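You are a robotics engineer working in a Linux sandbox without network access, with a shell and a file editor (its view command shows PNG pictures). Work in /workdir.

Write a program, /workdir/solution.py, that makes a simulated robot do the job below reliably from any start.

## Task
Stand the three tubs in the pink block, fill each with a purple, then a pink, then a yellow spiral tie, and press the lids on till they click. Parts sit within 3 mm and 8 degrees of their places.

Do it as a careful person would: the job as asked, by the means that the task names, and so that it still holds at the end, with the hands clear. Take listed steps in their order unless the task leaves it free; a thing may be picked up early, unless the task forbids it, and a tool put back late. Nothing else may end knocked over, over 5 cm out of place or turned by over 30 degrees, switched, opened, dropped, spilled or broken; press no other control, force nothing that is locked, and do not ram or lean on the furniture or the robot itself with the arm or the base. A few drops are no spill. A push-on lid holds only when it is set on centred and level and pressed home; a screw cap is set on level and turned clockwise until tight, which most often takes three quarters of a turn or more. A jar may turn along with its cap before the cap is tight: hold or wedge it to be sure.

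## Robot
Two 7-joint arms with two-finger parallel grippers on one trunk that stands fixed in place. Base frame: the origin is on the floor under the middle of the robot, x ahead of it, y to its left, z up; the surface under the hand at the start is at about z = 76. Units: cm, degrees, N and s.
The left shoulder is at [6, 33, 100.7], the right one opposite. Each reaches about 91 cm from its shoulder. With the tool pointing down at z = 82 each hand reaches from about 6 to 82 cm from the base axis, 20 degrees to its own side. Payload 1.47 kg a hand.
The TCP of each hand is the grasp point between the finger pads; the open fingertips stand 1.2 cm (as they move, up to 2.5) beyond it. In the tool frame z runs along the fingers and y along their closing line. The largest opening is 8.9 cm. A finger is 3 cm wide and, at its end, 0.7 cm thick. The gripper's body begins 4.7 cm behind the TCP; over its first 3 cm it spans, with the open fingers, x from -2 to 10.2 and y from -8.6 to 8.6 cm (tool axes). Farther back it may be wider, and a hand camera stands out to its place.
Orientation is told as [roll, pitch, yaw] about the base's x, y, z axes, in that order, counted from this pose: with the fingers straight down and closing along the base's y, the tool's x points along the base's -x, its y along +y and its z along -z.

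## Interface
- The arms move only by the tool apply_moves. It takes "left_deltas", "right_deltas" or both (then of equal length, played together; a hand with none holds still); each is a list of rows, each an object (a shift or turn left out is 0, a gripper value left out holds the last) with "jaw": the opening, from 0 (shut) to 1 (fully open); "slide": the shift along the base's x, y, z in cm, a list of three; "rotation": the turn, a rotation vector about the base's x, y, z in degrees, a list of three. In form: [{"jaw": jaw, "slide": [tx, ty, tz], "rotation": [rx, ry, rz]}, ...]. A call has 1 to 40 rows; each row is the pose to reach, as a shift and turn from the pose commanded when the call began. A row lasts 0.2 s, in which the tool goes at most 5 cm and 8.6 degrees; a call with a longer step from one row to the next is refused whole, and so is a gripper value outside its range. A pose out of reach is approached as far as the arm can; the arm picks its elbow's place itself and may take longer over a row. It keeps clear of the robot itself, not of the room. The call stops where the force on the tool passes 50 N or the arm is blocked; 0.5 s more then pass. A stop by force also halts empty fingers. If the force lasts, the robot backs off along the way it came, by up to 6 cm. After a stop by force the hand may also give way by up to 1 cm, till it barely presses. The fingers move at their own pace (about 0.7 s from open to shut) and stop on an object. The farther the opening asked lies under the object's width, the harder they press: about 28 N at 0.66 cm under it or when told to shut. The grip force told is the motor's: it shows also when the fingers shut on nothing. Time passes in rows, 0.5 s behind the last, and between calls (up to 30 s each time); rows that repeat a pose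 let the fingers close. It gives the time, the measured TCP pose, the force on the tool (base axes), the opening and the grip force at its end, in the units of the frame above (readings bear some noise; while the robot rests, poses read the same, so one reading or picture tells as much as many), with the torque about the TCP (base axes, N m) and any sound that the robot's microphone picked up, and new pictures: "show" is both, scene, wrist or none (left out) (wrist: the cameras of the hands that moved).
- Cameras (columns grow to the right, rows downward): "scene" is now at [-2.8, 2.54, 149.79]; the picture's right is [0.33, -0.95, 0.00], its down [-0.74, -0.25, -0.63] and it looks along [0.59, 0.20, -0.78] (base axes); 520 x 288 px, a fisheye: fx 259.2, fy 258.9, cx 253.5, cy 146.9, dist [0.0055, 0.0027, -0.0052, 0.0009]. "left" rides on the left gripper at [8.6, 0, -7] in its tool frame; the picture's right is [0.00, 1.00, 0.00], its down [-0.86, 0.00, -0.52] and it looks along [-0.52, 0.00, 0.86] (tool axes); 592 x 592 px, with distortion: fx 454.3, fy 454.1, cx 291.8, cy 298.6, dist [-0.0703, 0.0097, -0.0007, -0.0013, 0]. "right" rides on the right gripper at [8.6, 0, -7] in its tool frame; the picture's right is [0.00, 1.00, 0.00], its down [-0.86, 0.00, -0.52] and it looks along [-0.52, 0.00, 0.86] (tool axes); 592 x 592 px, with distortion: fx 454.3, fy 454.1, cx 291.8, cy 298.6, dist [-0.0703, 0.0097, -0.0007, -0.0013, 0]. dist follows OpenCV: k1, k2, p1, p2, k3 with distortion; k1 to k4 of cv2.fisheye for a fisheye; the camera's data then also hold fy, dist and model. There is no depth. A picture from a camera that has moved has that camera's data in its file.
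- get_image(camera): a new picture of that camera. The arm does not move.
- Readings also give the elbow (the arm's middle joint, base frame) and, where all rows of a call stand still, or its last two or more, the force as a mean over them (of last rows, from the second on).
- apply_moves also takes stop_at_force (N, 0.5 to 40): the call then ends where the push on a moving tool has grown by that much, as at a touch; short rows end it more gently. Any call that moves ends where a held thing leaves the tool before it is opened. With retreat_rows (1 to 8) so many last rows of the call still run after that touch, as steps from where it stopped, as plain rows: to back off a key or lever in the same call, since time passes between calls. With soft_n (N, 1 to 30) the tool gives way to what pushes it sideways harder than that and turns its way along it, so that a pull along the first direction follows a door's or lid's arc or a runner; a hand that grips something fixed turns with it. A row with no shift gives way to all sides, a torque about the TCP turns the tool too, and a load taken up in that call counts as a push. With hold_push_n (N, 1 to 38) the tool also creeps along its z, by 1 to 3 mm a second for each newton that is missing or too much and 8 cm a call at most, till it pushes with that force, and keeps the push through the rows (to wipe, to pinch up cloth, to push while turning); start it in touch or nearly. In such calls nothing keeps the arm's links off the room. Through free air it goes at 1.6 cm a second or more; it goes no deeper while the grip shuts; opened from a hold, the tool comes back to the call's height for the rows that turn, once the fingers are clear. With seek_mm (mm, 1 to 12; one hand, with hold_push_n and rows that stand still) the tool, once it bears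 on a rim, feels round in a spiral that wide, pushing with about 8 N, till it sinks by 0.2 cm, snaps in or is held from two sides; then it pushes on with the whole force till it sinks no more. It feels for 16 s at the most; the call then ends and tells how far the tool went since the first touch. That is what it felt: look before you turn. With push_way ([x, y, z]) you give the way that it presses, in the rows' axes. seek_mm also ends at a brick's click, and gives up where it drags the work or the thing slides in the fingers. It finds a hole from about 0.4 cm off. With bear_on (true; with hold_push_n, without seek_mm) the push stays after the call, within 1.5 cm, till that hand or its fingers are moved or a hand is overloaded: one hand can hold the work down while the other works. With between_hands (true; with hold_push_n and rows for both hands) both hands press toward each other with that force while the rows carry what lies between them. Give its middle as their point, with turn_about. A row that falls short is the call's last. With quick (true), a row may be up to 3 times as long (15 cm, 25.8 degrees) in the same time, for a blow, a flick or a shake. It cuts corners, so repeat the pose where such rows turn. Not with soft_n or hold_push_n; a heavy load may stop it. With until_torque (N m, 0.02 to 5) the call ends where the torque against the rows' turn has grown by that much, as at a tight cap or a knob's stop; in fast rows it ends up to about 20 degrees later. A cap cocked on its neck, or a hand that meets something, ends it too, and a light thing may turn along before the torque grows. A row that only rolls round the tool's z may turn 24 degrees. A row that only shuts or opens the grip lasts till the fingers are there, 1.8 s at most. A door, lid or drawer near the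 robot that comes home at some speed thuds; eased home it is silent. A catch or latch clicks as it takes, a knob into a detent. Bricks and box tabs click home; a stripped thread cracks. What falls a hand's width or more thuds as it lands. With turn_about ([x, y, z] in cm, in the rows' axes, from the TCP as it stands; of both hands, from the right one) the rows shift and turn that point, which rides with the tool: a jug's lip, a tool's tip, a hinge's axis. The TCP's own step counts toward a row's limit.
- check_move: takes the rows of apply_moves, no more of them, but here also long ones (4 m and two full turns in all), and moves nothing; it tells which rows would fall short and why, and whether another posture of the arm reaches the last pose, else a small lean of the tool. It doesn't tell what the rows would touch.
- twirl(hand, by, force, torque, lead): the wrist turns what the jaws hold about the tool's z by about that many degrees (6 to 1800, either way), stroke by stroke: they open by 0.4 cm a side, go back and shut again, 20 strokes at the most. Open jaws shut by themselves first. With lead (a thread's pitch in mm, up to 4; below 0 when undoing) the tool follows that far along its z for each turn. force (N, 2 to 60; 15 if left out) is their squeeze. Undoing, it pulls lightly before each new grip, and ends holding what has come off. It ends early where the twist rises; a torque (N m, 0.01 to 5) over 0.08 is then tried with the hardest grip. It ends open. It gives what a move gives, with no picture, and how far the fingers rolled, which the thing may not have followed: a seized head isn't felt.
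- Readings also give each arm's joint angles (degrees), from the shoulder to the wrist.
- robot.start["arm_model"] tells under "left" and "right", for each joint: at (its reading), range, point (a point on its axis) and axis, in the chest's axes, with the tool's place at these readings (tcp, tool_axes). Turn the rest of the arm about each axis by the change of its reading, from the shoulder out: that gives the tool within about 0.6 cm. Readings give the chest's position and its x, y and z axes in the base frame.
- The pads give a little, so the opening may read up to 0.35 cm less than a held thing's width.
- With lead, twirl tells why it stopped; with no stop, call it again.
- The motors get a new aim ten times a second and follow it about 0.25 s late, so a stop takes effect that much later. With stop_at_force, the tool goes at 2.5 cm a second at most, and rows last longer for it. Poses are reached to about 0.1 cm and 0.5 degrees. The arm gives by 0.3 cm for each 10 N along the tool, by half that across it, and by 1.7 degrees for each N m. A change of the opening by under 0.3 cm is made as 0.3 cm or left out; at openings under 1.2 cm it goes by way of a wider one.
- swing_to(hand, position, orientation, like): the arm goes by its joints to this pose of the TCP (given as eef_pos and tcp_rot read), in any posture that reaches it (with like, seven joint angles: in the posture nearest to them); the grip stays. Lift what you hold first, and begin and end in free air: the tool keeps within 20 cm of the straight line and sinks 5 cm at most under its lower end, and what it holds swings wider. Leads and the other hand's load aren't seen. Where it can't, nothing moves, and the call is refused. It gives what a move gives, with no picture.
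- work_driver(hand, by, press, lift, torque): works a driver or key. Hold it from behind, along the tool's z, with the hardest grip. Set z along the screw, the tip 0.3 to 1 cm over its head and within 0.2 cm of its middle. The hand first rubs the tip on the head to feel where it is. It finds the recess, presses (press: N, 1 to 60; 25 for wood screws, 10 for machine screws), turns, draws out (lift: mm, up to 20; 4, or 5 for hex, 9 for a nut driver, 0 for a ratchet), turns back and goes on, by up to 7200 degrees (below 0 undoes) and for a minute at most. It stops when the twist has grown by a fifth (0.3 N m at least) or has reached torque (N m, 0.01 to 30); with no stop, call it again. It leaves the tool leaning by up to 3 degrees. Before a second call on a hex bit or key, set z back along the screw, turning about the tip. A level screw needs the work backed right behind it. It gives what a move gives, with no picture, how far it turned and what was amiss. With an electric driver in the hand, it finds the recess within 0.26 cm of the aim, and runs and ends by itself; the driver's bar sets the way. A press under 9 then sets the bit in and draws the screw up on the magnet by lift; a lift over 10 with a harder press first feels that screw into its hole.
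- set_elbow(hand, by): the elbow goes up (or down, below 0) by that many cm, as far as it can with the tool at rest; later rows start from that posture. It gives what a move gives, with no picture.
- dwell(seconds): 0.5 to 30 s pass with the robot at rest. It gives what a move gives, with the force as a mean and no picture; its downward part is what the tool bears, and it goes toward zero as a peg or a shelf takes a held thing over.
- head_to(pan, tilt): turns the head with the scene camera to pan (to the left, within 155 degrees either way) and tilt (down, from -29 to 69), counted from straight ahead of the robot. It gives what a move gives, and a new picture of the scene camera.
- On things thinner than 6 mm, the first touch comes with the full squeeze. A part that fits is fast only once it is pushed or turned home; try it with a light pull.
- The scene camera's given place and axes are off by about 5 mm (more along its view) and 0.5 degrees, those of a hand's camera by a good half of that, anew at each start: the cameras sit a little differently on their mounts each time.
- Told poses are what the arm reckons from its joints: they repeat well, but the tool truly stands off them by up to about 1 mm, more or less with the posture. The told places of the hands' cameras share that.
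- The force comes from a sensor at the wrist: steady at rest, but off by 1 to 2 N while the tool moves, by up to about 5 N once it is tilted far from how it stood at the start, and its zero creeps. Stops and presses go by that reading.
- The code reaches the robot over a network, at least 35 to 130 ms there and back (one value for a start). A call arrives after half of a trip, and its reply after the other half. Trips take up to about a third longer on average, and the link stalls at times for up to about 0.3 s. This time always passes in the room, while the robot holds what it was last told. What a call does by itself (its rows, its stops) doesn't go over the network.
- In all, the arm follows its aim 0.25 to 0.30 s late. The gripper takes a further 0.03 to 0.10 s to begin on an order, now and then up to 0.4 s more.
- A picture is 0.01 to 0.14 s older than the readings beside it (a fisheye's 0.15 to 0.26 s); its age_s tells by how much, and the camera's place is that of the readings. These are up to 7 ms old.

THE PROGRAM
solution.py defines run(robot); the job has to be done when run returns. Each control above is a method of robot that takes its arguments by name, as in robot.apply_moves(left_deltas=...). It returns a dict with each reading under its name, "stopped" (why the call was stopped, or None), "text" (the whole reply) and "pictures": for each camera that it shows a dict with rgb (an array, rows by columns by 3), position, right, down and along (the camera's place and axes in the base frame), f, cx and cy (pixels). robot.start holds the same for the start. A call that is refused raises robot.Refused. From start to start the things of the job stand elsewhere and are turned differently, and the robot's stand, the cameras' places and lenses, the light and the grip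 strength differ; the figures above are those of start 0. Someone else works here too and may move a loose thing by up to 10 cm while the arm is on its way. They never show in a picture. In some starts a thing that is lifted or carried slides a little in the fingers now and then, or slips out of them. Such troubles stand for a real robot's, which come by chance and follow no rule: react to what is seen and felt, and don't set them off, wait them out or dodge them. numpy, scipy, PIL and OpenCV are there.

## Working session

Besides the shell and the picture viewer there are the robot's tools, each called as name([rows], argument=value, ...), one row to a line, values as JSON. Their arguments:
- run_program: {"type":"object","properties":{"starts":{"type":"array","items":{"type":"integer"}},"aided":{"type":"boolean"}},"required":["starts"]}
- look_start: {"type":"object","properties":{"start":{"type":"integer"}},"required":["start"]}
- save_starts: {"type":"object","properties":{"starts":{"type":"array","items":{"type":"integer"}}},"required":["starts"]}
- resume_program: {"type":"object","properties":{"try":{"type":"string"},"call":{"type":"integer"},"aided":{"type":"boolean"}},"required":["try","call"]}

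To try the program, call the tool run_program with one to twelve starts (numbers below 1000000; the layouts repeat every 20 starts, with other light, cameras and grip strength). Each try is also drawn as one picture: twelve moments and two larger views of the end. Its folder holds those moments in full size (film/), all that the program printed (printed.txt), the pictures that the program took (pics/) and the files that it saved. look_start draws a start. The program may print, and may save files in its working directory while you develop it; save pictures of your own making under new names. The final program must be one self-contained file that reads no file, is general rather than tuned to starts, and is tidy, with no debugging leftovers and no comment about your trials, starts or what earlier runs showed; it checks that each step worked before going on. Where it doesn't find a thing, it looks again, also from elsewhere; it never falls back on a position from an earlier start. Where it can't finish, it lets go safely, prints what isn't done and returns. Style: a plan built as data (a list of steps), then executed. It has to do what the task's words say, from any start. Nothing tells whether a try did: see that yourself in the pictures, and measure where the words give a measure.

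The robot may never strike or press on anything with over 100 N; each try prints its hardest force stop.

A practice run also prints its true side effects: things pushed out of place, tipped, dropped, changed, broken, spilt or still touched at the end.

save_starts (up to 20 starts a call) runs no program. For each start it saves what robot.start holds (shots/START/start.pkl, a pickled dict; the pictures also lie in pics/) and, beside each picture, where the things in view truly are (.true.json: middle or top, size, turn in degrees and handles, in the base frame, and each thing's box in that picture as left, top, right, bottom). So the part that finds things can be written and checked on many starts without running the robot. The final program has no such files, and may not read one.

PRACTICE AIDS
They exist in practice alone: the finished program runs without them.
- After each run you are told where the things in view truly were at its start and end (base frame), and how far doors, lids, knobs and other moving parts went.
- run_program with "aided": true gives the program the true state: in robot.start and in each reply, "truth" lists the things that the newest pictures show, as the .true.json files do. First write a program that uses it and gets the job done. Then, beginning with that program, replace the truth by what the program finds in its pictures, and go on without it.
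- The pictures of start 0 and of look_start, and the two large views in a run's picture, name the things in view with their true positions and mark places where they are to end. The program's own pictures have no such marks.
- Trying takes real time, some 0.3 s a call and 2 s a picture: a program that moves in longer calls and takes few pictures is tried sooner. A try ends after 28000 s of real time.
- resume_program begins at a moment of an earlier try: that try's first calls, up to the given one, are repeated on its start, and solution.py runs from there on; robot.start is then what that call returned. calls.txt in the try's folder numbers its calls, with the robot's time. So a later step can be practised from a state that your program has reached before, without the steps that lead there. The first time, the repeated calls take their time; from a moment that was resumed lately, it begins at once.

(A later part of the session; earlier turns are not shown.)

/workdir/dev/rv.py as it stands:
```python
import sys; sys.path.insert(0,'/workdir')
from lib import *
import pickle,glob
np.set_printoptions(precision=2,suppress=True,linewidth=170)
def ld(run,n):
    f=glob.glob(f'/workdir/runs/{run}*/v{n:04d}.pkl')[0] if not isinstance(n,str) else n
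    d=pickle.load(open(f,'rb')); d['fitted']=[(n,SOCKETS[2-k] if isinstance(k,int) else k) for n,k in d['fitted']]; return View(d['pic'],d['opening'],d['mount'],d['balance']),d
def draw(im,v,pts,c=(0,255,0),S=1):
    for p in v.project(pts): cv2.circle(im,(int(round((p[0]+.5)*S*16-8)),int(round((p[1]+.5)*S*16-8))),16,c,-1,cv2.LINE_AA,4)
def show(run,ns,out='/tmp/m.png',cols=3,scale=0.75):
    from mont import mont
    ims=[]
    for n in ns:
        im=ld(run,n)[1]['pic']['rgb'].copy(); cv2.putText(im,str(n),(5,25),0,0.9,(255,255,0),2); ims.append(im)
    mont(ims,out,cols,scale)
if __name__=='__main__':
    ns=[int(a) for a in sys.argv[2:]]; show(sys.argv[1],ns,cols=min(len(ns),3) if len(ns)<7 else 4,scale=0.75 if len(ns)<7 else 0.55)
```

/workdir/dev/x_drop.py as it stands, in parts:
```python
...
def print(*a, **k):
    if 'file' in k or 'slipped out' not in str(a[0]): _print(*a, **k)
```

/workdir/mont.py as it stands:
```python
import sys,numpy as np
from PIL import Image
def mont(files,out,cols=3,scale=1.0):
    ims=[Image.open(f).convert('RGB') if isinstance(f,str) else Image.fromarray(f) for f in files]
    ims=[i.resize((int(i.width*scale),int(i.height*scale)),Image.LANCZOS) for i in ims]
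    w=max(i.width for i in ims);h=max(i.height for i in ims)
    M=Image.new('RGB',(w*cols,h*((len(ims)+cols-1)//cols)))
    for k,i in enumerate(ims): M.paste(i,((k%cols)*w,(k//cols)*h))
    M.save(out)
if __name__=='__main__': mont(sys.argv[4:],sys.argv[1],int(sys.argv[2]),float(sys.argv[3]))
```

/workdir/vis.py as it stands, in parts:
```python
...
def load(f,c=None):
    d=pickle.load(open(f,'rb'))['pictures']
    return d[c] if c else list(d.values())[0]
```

View /workdir/runs/014_start204/film.png

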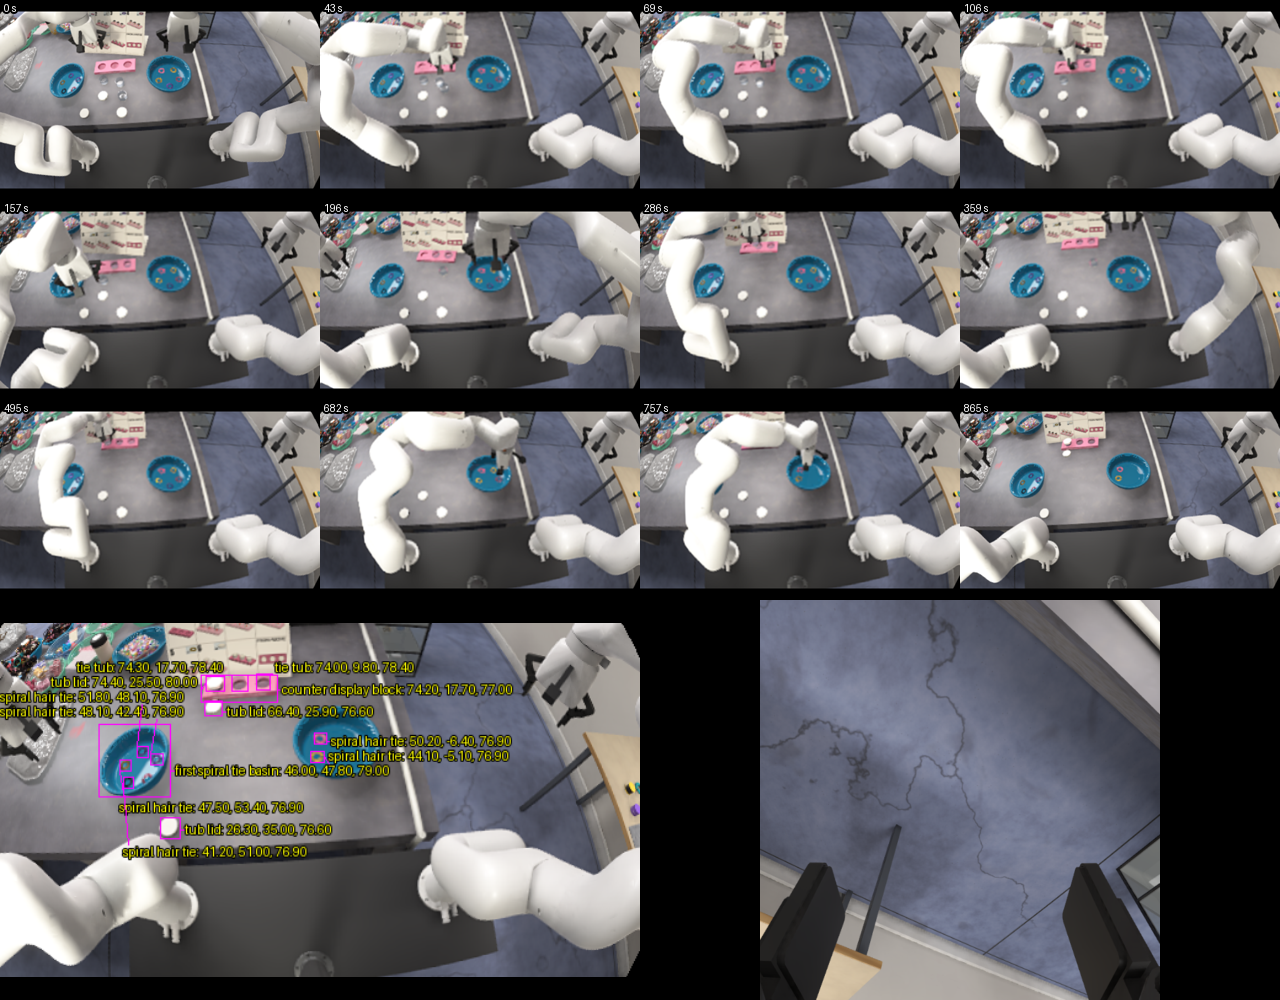

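```bash
cd /workdir && python3 - <<'EOF'
import sys; sys.path.insert(0,'/workdir/dev')
from rv import *
from mont import mont
for r in sorted(glob.glob('/workdir/runs/014*')):
    seen=set(); out=[]
    for f in sorted(glob.glob(r+'/v*.pkl')):
        d=pickle.load(open(f,'rb'))
        if d['load']: continue
        for t in d['truth']:
            if t['name'] in ('tie tub','tub lid','spiral hair tie') and 2<t['tilt']<178:
                k=(t['name'],round(t['centre'][0]),round(t['centre'][1]),round(t['tilt']/5))
                if k not in seen: seen.add(k); out.append((int(f[-8:-4]),t['name'].split()[-1],t['centre'],t['tilt']))
    print(r[14:],out)
EOF
for s in 200 201 202 204 205; do echo $s; grep -B3 "!! pick the fingers met" runs/014_start$s/log.txt | grep -E "find_again|mv" | sed 's/ q \[[^]]*\]//; s/stopped.*//' | cut -c1-130 | head -8; done
```

```text
014_start200 [(50, 'tub', [50.6, 19.4, 78.4], 90), (125, 'tub', [53.1, 1.4, 78.3], 90), (258, 'tie', [54.4, -8.1, 77.4], 23), (371, 'tie', [58.8, 11.3, 78.8], 26), (422, 'tub', [52.3, 8.8, 78.3], 90)]
014_start201 [(43, 'tub', [48.7, -12.1, 78.7], 16), (403, 'tub', [49.1, -11.9, 78.8], 20), (407, 'tub', [47.5, -12.9, 78.8], 17), (417, 'tub', [47.0, -12.8, 78.7], 16), (424, 'tub', [46.3, -12.8, 78.7], 16), (436, 'tub', [45.4, -12.6, 78.7], 14)]
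014_start202 [(83, 'tub', [56.3, 22.7, 79.0], 20), (308, 'tie', [44.0, -8.1, 77.4], 20), (337, 'tie', [43.0, -7.0, 77.4], 20), (349, 'tie', [42.5, -6.6, 77.3], 20)]
014_start203 []
014_start204 [(62, 'tub', [54.8, 19.6, 79.0], 20), (76, 'tub', [54.5, 19.6, 79.1], 22)]
014_start205 [(117, 'tie', [37.1, -10.5, 77.4], 24), (126, 'tie', [37.2, -10.6, 77.4], 24), (144, 'tie', [51.4, 7.3, 79.2], 115), (162, 'tie', [51.0, 7.3, 78.8], 150), (221, 'tie', [50.3, 7.3, 79.5], 30), (338, 'tie', [50.2, 7.3, 79.6], 27), (338, 'tie', [50.8, 7.4, 78.8], 153)]
200
[265 419.0] find_again -> <purple [54.97 -8.38 76.88] s0.29 t0.0 err[ 0.57 -0.28 -0.52] ttilt 23>
[266 421.4]    mv l 8 [55.08, -8.36, 79.83] [-0.1, -0.1, -2.4] F [0.5, 0.5, 0.1] o 4.64 0.0 
[282 445.9] find_again -> <purple [55.01 -8.59 76.88] s0.27 t0.0 err[ 0.51 -0.39 -0.52] ttilt 23>
[283 448.4]    mv l 8 [55.18, -8.68, 79.84] [0.0, 0.2, -26.1] F [0.5, 0.2, 0.7] o 4.54 0.0 
[291 460.8] find_again -> <purple [54.42 -7.96 76.88] s0.19 t0.0 err[-0.08  0.24 -0.52] ttilt 23>
[292 463.6]    mv l 9 [54.45, -7.83, 79.65] [0.3, 0.0, 97.9] F [0.3, 0.4, 0.0] o 4.67 0.1 
[441 667.3] find_again -> <yellow [52.58 12.28 76.46] s0.62 t0.0 err[ 0.08 -0.02 -0.04] ttilt 180>
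[442 670.4]    mv l 13 [52.77, 12.19, 83.08] [-0.2, 0.1, -1.5] F [0.4, 0.2, 0.6] o 4.45 0.0 
201
[366 565.1] find_again -> <pink [47.02 -8.26 76.88] s0.38 t0.0 err[-0.18  0.04 -0.02] ttilt 0>
[367 568.8]    mv l 13 [47.24, -8.31, 82.11] [-0.4, -0.2, 40.9] F [0.5, 0.1, 1.3] o 4.72 0.4 
[373 573.8] find_again -> <pink [47.02 -8.28 76.88] s0.37 t0.0 err[-0.18  0.02 -0.02] ttilt 0>
[374 577.5]    mv l 13 [47.31, -8.29, 82.14] [-0.1, -0.1, 41.1] F [0.7, 0.7, 1.6] o 4.6 0.1 
[380 582.6] find_again -> <pink [47.03 -8.29 76.88] s0.38 t0.0 err[-0.17  0.01 -0.02] ttilt 0>
[381 586.4]    mv l 13 [47.24, -8.37, 82.13] [-0.3, 0.1, 41.0] F [0.4, 0.3, 1.4] o 4.6 0.0 
[387 591.5] find_again -> <pink [47.05 -8.37 76.88] s0.32 t0.0 err[-0.15 -0.07 -0.02] ttilt 0>
[388 595.3]    mv l 13 [46.95, -8.78, 82.17] [-0.3, 0.1, 56.8] F [0.3, 0.2, 1.2] o 4.6 0.1 
202
[315 474.5] find_again -> <pink [44.62 -8.36 76.88] s0.23 t0.0 err[ 0.62 -0.26 -0.52] ttilt 20>
[316 477.0]    mv l 8 [44.83, -8.44, 79.58] [-0.1, -0.1, -29.0] F [-0.8, 0.3, 0.9] o 4.6 0.4 
[324 485.9] find_again -> <pink [44.68 -8.21 76.88] s0.21 t0.0 err[ 0.58 -0.11 -0.52] ttilt 20>
[325 488.5]    mv l 8 [45.37, -8.34, 79.38] [0.1, 0.2, -17.3] F [-0.9, 0.3, 0.0] o 4.6 0.0 
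[333 501.8] find_again -> <pink [43.12 -7.5  76.88] s0.26 t0.0 err[-0.58  0.3  -0.52] ttilt 20>
[334 504.5]    mv l 9 [43.09, -7.52, 79.6] [-0.1, 0.1, 151.0] F [-0.8, 0.1, 1.1] o 4.6 0.2 
[340 512.3] find_again -> <pink [43.19 -6.66 76.88] s0.31 t0.0 err[ 0.19  0.34 -0.52] ttilt 20>
[341 515.4]    mv l 14 [43.3, -6.56, 84.09] [0.1, 0.1, 46.8] F [-1.1, 0.3, 1.2] o 4.68 0.2 
204
[475 726.7] find_again -> <yellow [ 50.8  -10.17  76.88] s0.47 t0.0 err[ 0.    0.03 -0.02] ttilt 0>
[476 729.3]    mv l 8 [50.75, -10.15, 79.6] [0.0, 0.0, -21.9] F [0.0, -0.3, -0.3] o 4.6 0.0 
[486 742.8] find_again -> <yellow [ 50.8  -10.11  76.88] s0.37 t0.0 err[-0.1  -0.01 -0.02] ttilt 0>
[487 745.4]    mv l 8 [50.85, -10.0, 79.38] [0.1, -0.2, 94.3] F [-0.1, -0.1, -0.4] o 4.56 0.0 
[495 754.6] find_again -> <yellow [ 51.28 -10.16  76.88] s0.39 t0.0 err[-0.02 -0.06 -0.02] ttilt 0>
[496 757.0]    mv l 8 [51.4, -10.07, 79.56] [0.1, -0.2, 78.6] F [0.2, -0.1, -0.3] o 4.56 0.1 
[504 767.4] find_again -> <yellow [ 51.73 -10.12  76.88] s0.45 t0.0 err[ 0.03 -0.02 -0.02] ttilt 0>
[505 769.8]    mv l 8 [51.78, -10.17, 79.64] [0.1, 0.2, 26.7] F [0.3, 0.0, 0.4] o 4.64 0.1 
205
[122 178.1] find_again -> <purple [ 37.82 -11.    76.88] s0.28 t0.0 err[ 0.72 -0.5  -0.52] ttilt 24>
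[123 180.8]    mv l 8 [37.8, -11.07, 79.62] [0.0, 0.4, -36.8] F [0.0, 0.3, 1.1] o 4.63 0.8 
```

```bash
cd /workdir && python3 - <<'EOF'
import sys; sys.path.insert(0,'/workdir/dev')
from rv import *
from mont import mont
ims=[]
for r,n in [(200,50),(200,258),(200,265),(200,371),(200,422),(201,43),(202,83),(202,315),(203,32),(204,475),(205,122),(205,144)]:
    im=ld(f'014_start{r}',n)[1]['pic']['rgb'].copy(); cv2.putText(im,f'{r} {n}',(5,25),0,0.9,(255,255,0),2); ims.append(im)
mont(ims,'/tmp/m.png',4,0.7)
EOF
```

```text
(no output)
```

View /tmp/m.png

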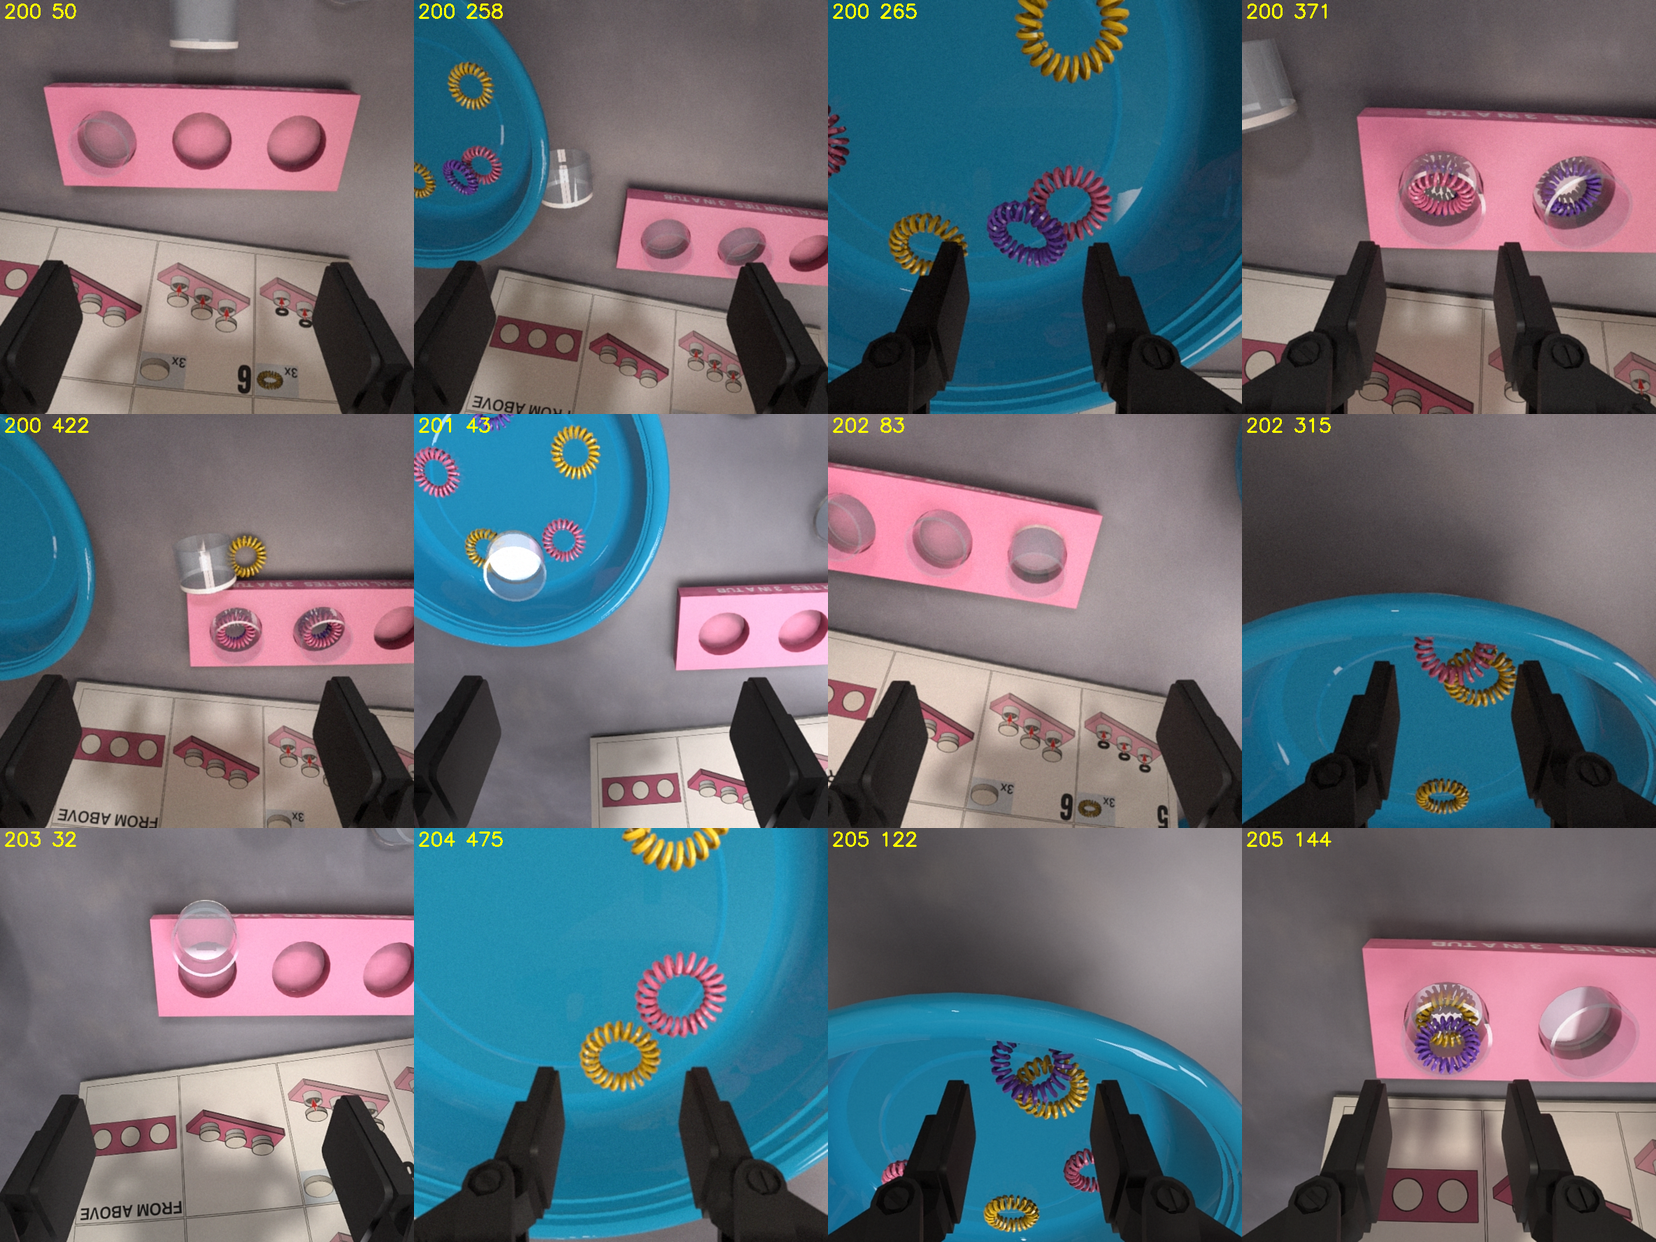

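```bash
cd /workdir && awk -F'[][ ]' '$2>=466 && $2<=515' runs/014_start204/log.txt | grep -E "note_parts|>> pick|!! pick" | cut -c1-420; python3 - <<'EOF'
import sys; sys.path.insert(0,'/workdir/dev')
from rv import *
for n in (470,475,486):
    v,d=ld('014_start204',n); print(n,[(t['centre'],t['tilt']) for t in d['truth'] if 'hair' in t['name']], d['basins'])
EOF
awk -F'[][ ]' '$2>=368 && $2<=384' runs/014_start200/log.txt | grep -E "inspect|push|>>" | cut -c1-200
```

```text
[470 720.7] note_parts -> (<yellow [ 50.67 -10.07  76.88] s0.37 t0.0 err[-0.13  0.13 -0.02] ttilt 0> <pink [48.86 -6.71 76.88] s0.35 t0.0 err[-0.04  0.09 -0.02] ttilt 0>)
[471 720.7] >> pick ( <yellow [ 50.67 -10.07  76.88] s0.37 t0.0 err[-0.13  0.13 -0.02] ttilt 0> [ 50.67 -10.07  78.94   0.     0.   -21.96])
[473 723.1] note_parts -> (<yellow [ 50.76 -10.12  76.88] s0.44 t0.0 err[-0.04  0.08 -0.02] ttilt 0> <pink [48.89 -6.7  76.88] s0.39 t0.0 err[-0.01  0.1  -0.02] ttilt 0>)
[475 726.7] note_parts -> (<yellow [ 50.8  -10.17  76.88] s0.47 t0.0 err[ 0.    0.03 -0.02] ttilt 0> <pink [48.91 -6.77 76.88] s0.43 t0.0 err[ 0.01  0.03 -0.02] ttilt 0>)
[476 729.3] !! pick the fingers met something
[479 732.9] note_parts -> (<yellow [ 50.75 -10.    76.88] s0.37 t0.0 err[-0.05  0.1  -0.02] ttilt 0> <pink [48.7  -6.49 76.88] s0.35 t0.0 err[-0.1   0.11 -0.02] ttilt 0>)
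[482 735.1] >> pick ( <yellow [ 50.75 -10.    76.88] s0.37 t0.0 err[-0.05  0.1  -0.02] ttilt 0> [ 50.75 -10.    78.94   0.     0.    94.14])
[484 739.2] note_parts -> (<pink [48.8  -6.74 76.88] s0.40 t0.0 err[-0.   -0.14 -0.02] ttilt 0> <yellow [ 50.77 -10.17  76.88] s0.39 t0.0 err[-0.03 -0.07 -0.02] ttilt 0>)
[486 742.8] note_parts -> (<yellow [ 50.8  -10.11  76.88] s0.37 t0.0 err[-0.1  -0.01 -0.02] ttilt 0>)
[487 745.4] !! pick the fingers met something
[490 748.6] note_parts -> (<yellow [43.31 -5.19 76.88] s0.38 t0.0 err[ 0.01 -0.09 -0.02] ttilt 0> <yellow [ 51.25 -10.23  76.88] s0.34 t0.0 err[-0.05 -0.13 -0.02] ttilt 0> <pink [49.4  -6.78 76.88] s0.32 t0.0 err[-0.   -0.18 -0.02] ttilt 0>)
[491 748.6] >> pick ( <yellow [ 51.25 -10.23  76.88] s0.34 t0.0 err[-0.05 -0.13 -0.02] ttilt 0> [ 51.25 -10.23  78.94   0.     0.    78.3 ])
[493 750.9] note_parts -> (<yellow [43.28 -5.14 76.88] s0.46 t0.0 err[-0.02 -0.04 -0.02] ttilt 0> <yellow [ 51.28 -10.2   76.88] s0.41 t0.0 err[-0.02 -0.1  -0.02] ttilt 0> <pink [49.37 -6.74 76.88] s0.40 t0.0 err[-0.03 -0.14 -0.02] ttilt 0>)
[495 754.6] note_parts -> (<yellow [43.23 -5.03 76.88] s0.51 t0.0 err[-0.07  0.07 -0.02] ttilt 0> <yellow [ 51.28 -10.16  76.88] s0.39 t0.0 err[-0.02 -0.06 -0.02] ttilt 0>)
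[496 757.0] !! pick the fingers met something
[499 760.1] note_parts -> (<yellow [43.7  -5.18 76.88] s0.38 t0.0 err[-0.   -0.08 -0.02] ttilt 0> <yellow [ 51.63 -10.17  76.88] s0.34 t0.0 err[-0.07 -0.07 -0.02] ttilt 0> <pink [49.82 -6.31 76.88] s0.30 t0.0 err[ 0.02  0.09 -0.02] ttilt 0>)
[500 760.1] >> pick ( <yellow [ 51.63 -10.17  76.88] s0.34 t0.0 err[-0.07 -0.07 -0.02] ttilt 0> [ 51.63 -10.17  78.94   0.     0.    26.59])
[502 763.6] note_parts -> (<yellow [43.62 -5.06 76.88] s0.46 t0.0 err[-0.08  0.04 -0.02] ttilt 0> <yellow [ 51.69 -10.13  76.88] s0.42 t0.0 err[-0.01 -0.03 -0.02] ttilt 0> <pink [49.73 -6.46 76.88] s0.39 t0.0 err[-0.07 -0.06 -0.02] ttilt 0>)
[504 767.4] note_parts -> (<yellow [ 51.73 -10.12  76.88] s0.45 t0.0 err[ 0.03 -0.02 -0.02] ttilt 0> <pink [49.74 -6.41 76.88] s0.34 t0.0 err[-0.06 -0.01 -0.02] ttilt 0>)
[505 769.8] !! pick the fingers met something
[508 773.0] note_parts -> (<yellow [43.57 -5.12 76.88] s0.39 t0.0 err[-0.13 -0.02 -0.02] ttilt 0> <yellow [ 51.63 -10.11  76.88] s0.35 t0.0 err[-0.07 -0.01 -0.02] ttilt 0> <pink [49.62 -6.44 76.88] s0.33 t0.0 err[-0.18 -0.04 -0.02] ttilt 0>)
[509 773.0] >> pick ( <yellow [ 51.63 -10.11  76.88] s0.35 t0.0 err[-0.07 -0.01 -0.02] ttilt 0> [ 51.63 -10.11  78.94   0.     0.   106.63])
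[511 777.2] note_parts -> (<pink [49.81 -6.54 76.88] s0.39 t0.0 err[ 0.01 -0.14 -0.02] ttilt 0> <yellow [ 51.72 -10.2   76.88] s0.39 t0.0 err[ 0.02 -0.1  -0.02] ttilt 0>)
[513 780.8] note_parts -> (<pink [49.79 -6.5  76.88] s0.47 t0.0 err[-0.01 -0.1  -0.02] ttilt 0> <yellow [ 51.72 -10.15  76.88] s0.37 t0.0 err[ 0.02 -0.05 -0.02] ttilt 0>)
470 [([48.1, 42.4, 76.9], 0), ([48.9, -6.8, 76.9], 0), ([47.5, 53.4, 76.9], 0), ([74.4, 25.5, 77.5], 0), ([41.5, 44.1, 76.9], 0), ([50.8, -10.2, 76.9], 0), ([51.8, 48.1, 76.9], 0), ([74.4, 25.5, 78.4], 0), ([42.6, -5.1, 76.9], 0)] [(array([46.05, 47.87]), np.float64(0.514437242150612)), (array([ 44.27, -10.81]), np.float64(0.36342225213925733))]
475 [([48.1, 42.4, 76.9], 0), ([48.9, -6.8, 76.9], 0), ([47.5, 53.4, 76.9], 0), ([74.4, 25.5, 77.5], 0), ([41.5, 44.1, 76.9], 0), ([50.8, -10.2, 76.9], 0), ([51.8, 48.1, 76.9], 0), ([74.4, 25.5, 78.4], 0), ([42.6, -5.1, 76.9], 0)] [(array([46.05, 47.87]), np.float64(0.514437242150612)), (array([ 44.64, -10.53]), np.float64(0.309353899718036))]
486 [([48.1, 42.4, 76.9], 0), ([48.8, -6.7, 76.9], 0), ([47.5, 53.4, 76.9], 0), ([74.4, 25.5, 77.5], 0), ([41.5, 44.1, 76.9], 0), ([50.9, -10.1, 76.9], 0), ([51.8, 48.1, 76.9], 0), ([74.4, 25.5, 78.4], 0), ([42.7, -5.1, 76.9], 0)] [(array([46.05, 47.87]), np.float64(0.514437242150612)), (array([ 44.74, -10.5 ]), np.float64(0.4286628812081769))]
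[371 574.4] inspect -> <pink [59.43 11.39 78.57] s0.25 t0.0 err[ 0.63  0.09 -0.23] ttilt 26>
[376 585.1] push -> 0.80
[378 586.5] inspect -> <pink [58.89 11.28 78.56] s0.49 t0.0 err[-0.01  0.08  0.16] ttilt 0>
[378 586.5] >> put_in ( pink middle)
[379 586.5] >> pick ( <pink [53.64 -5.94 76.88] s0.47 t0.0 err[ 0.44  0.16 -0.02] ttilt 0> [53.64 -5.94 78.94  0.    0.   50.74])
```

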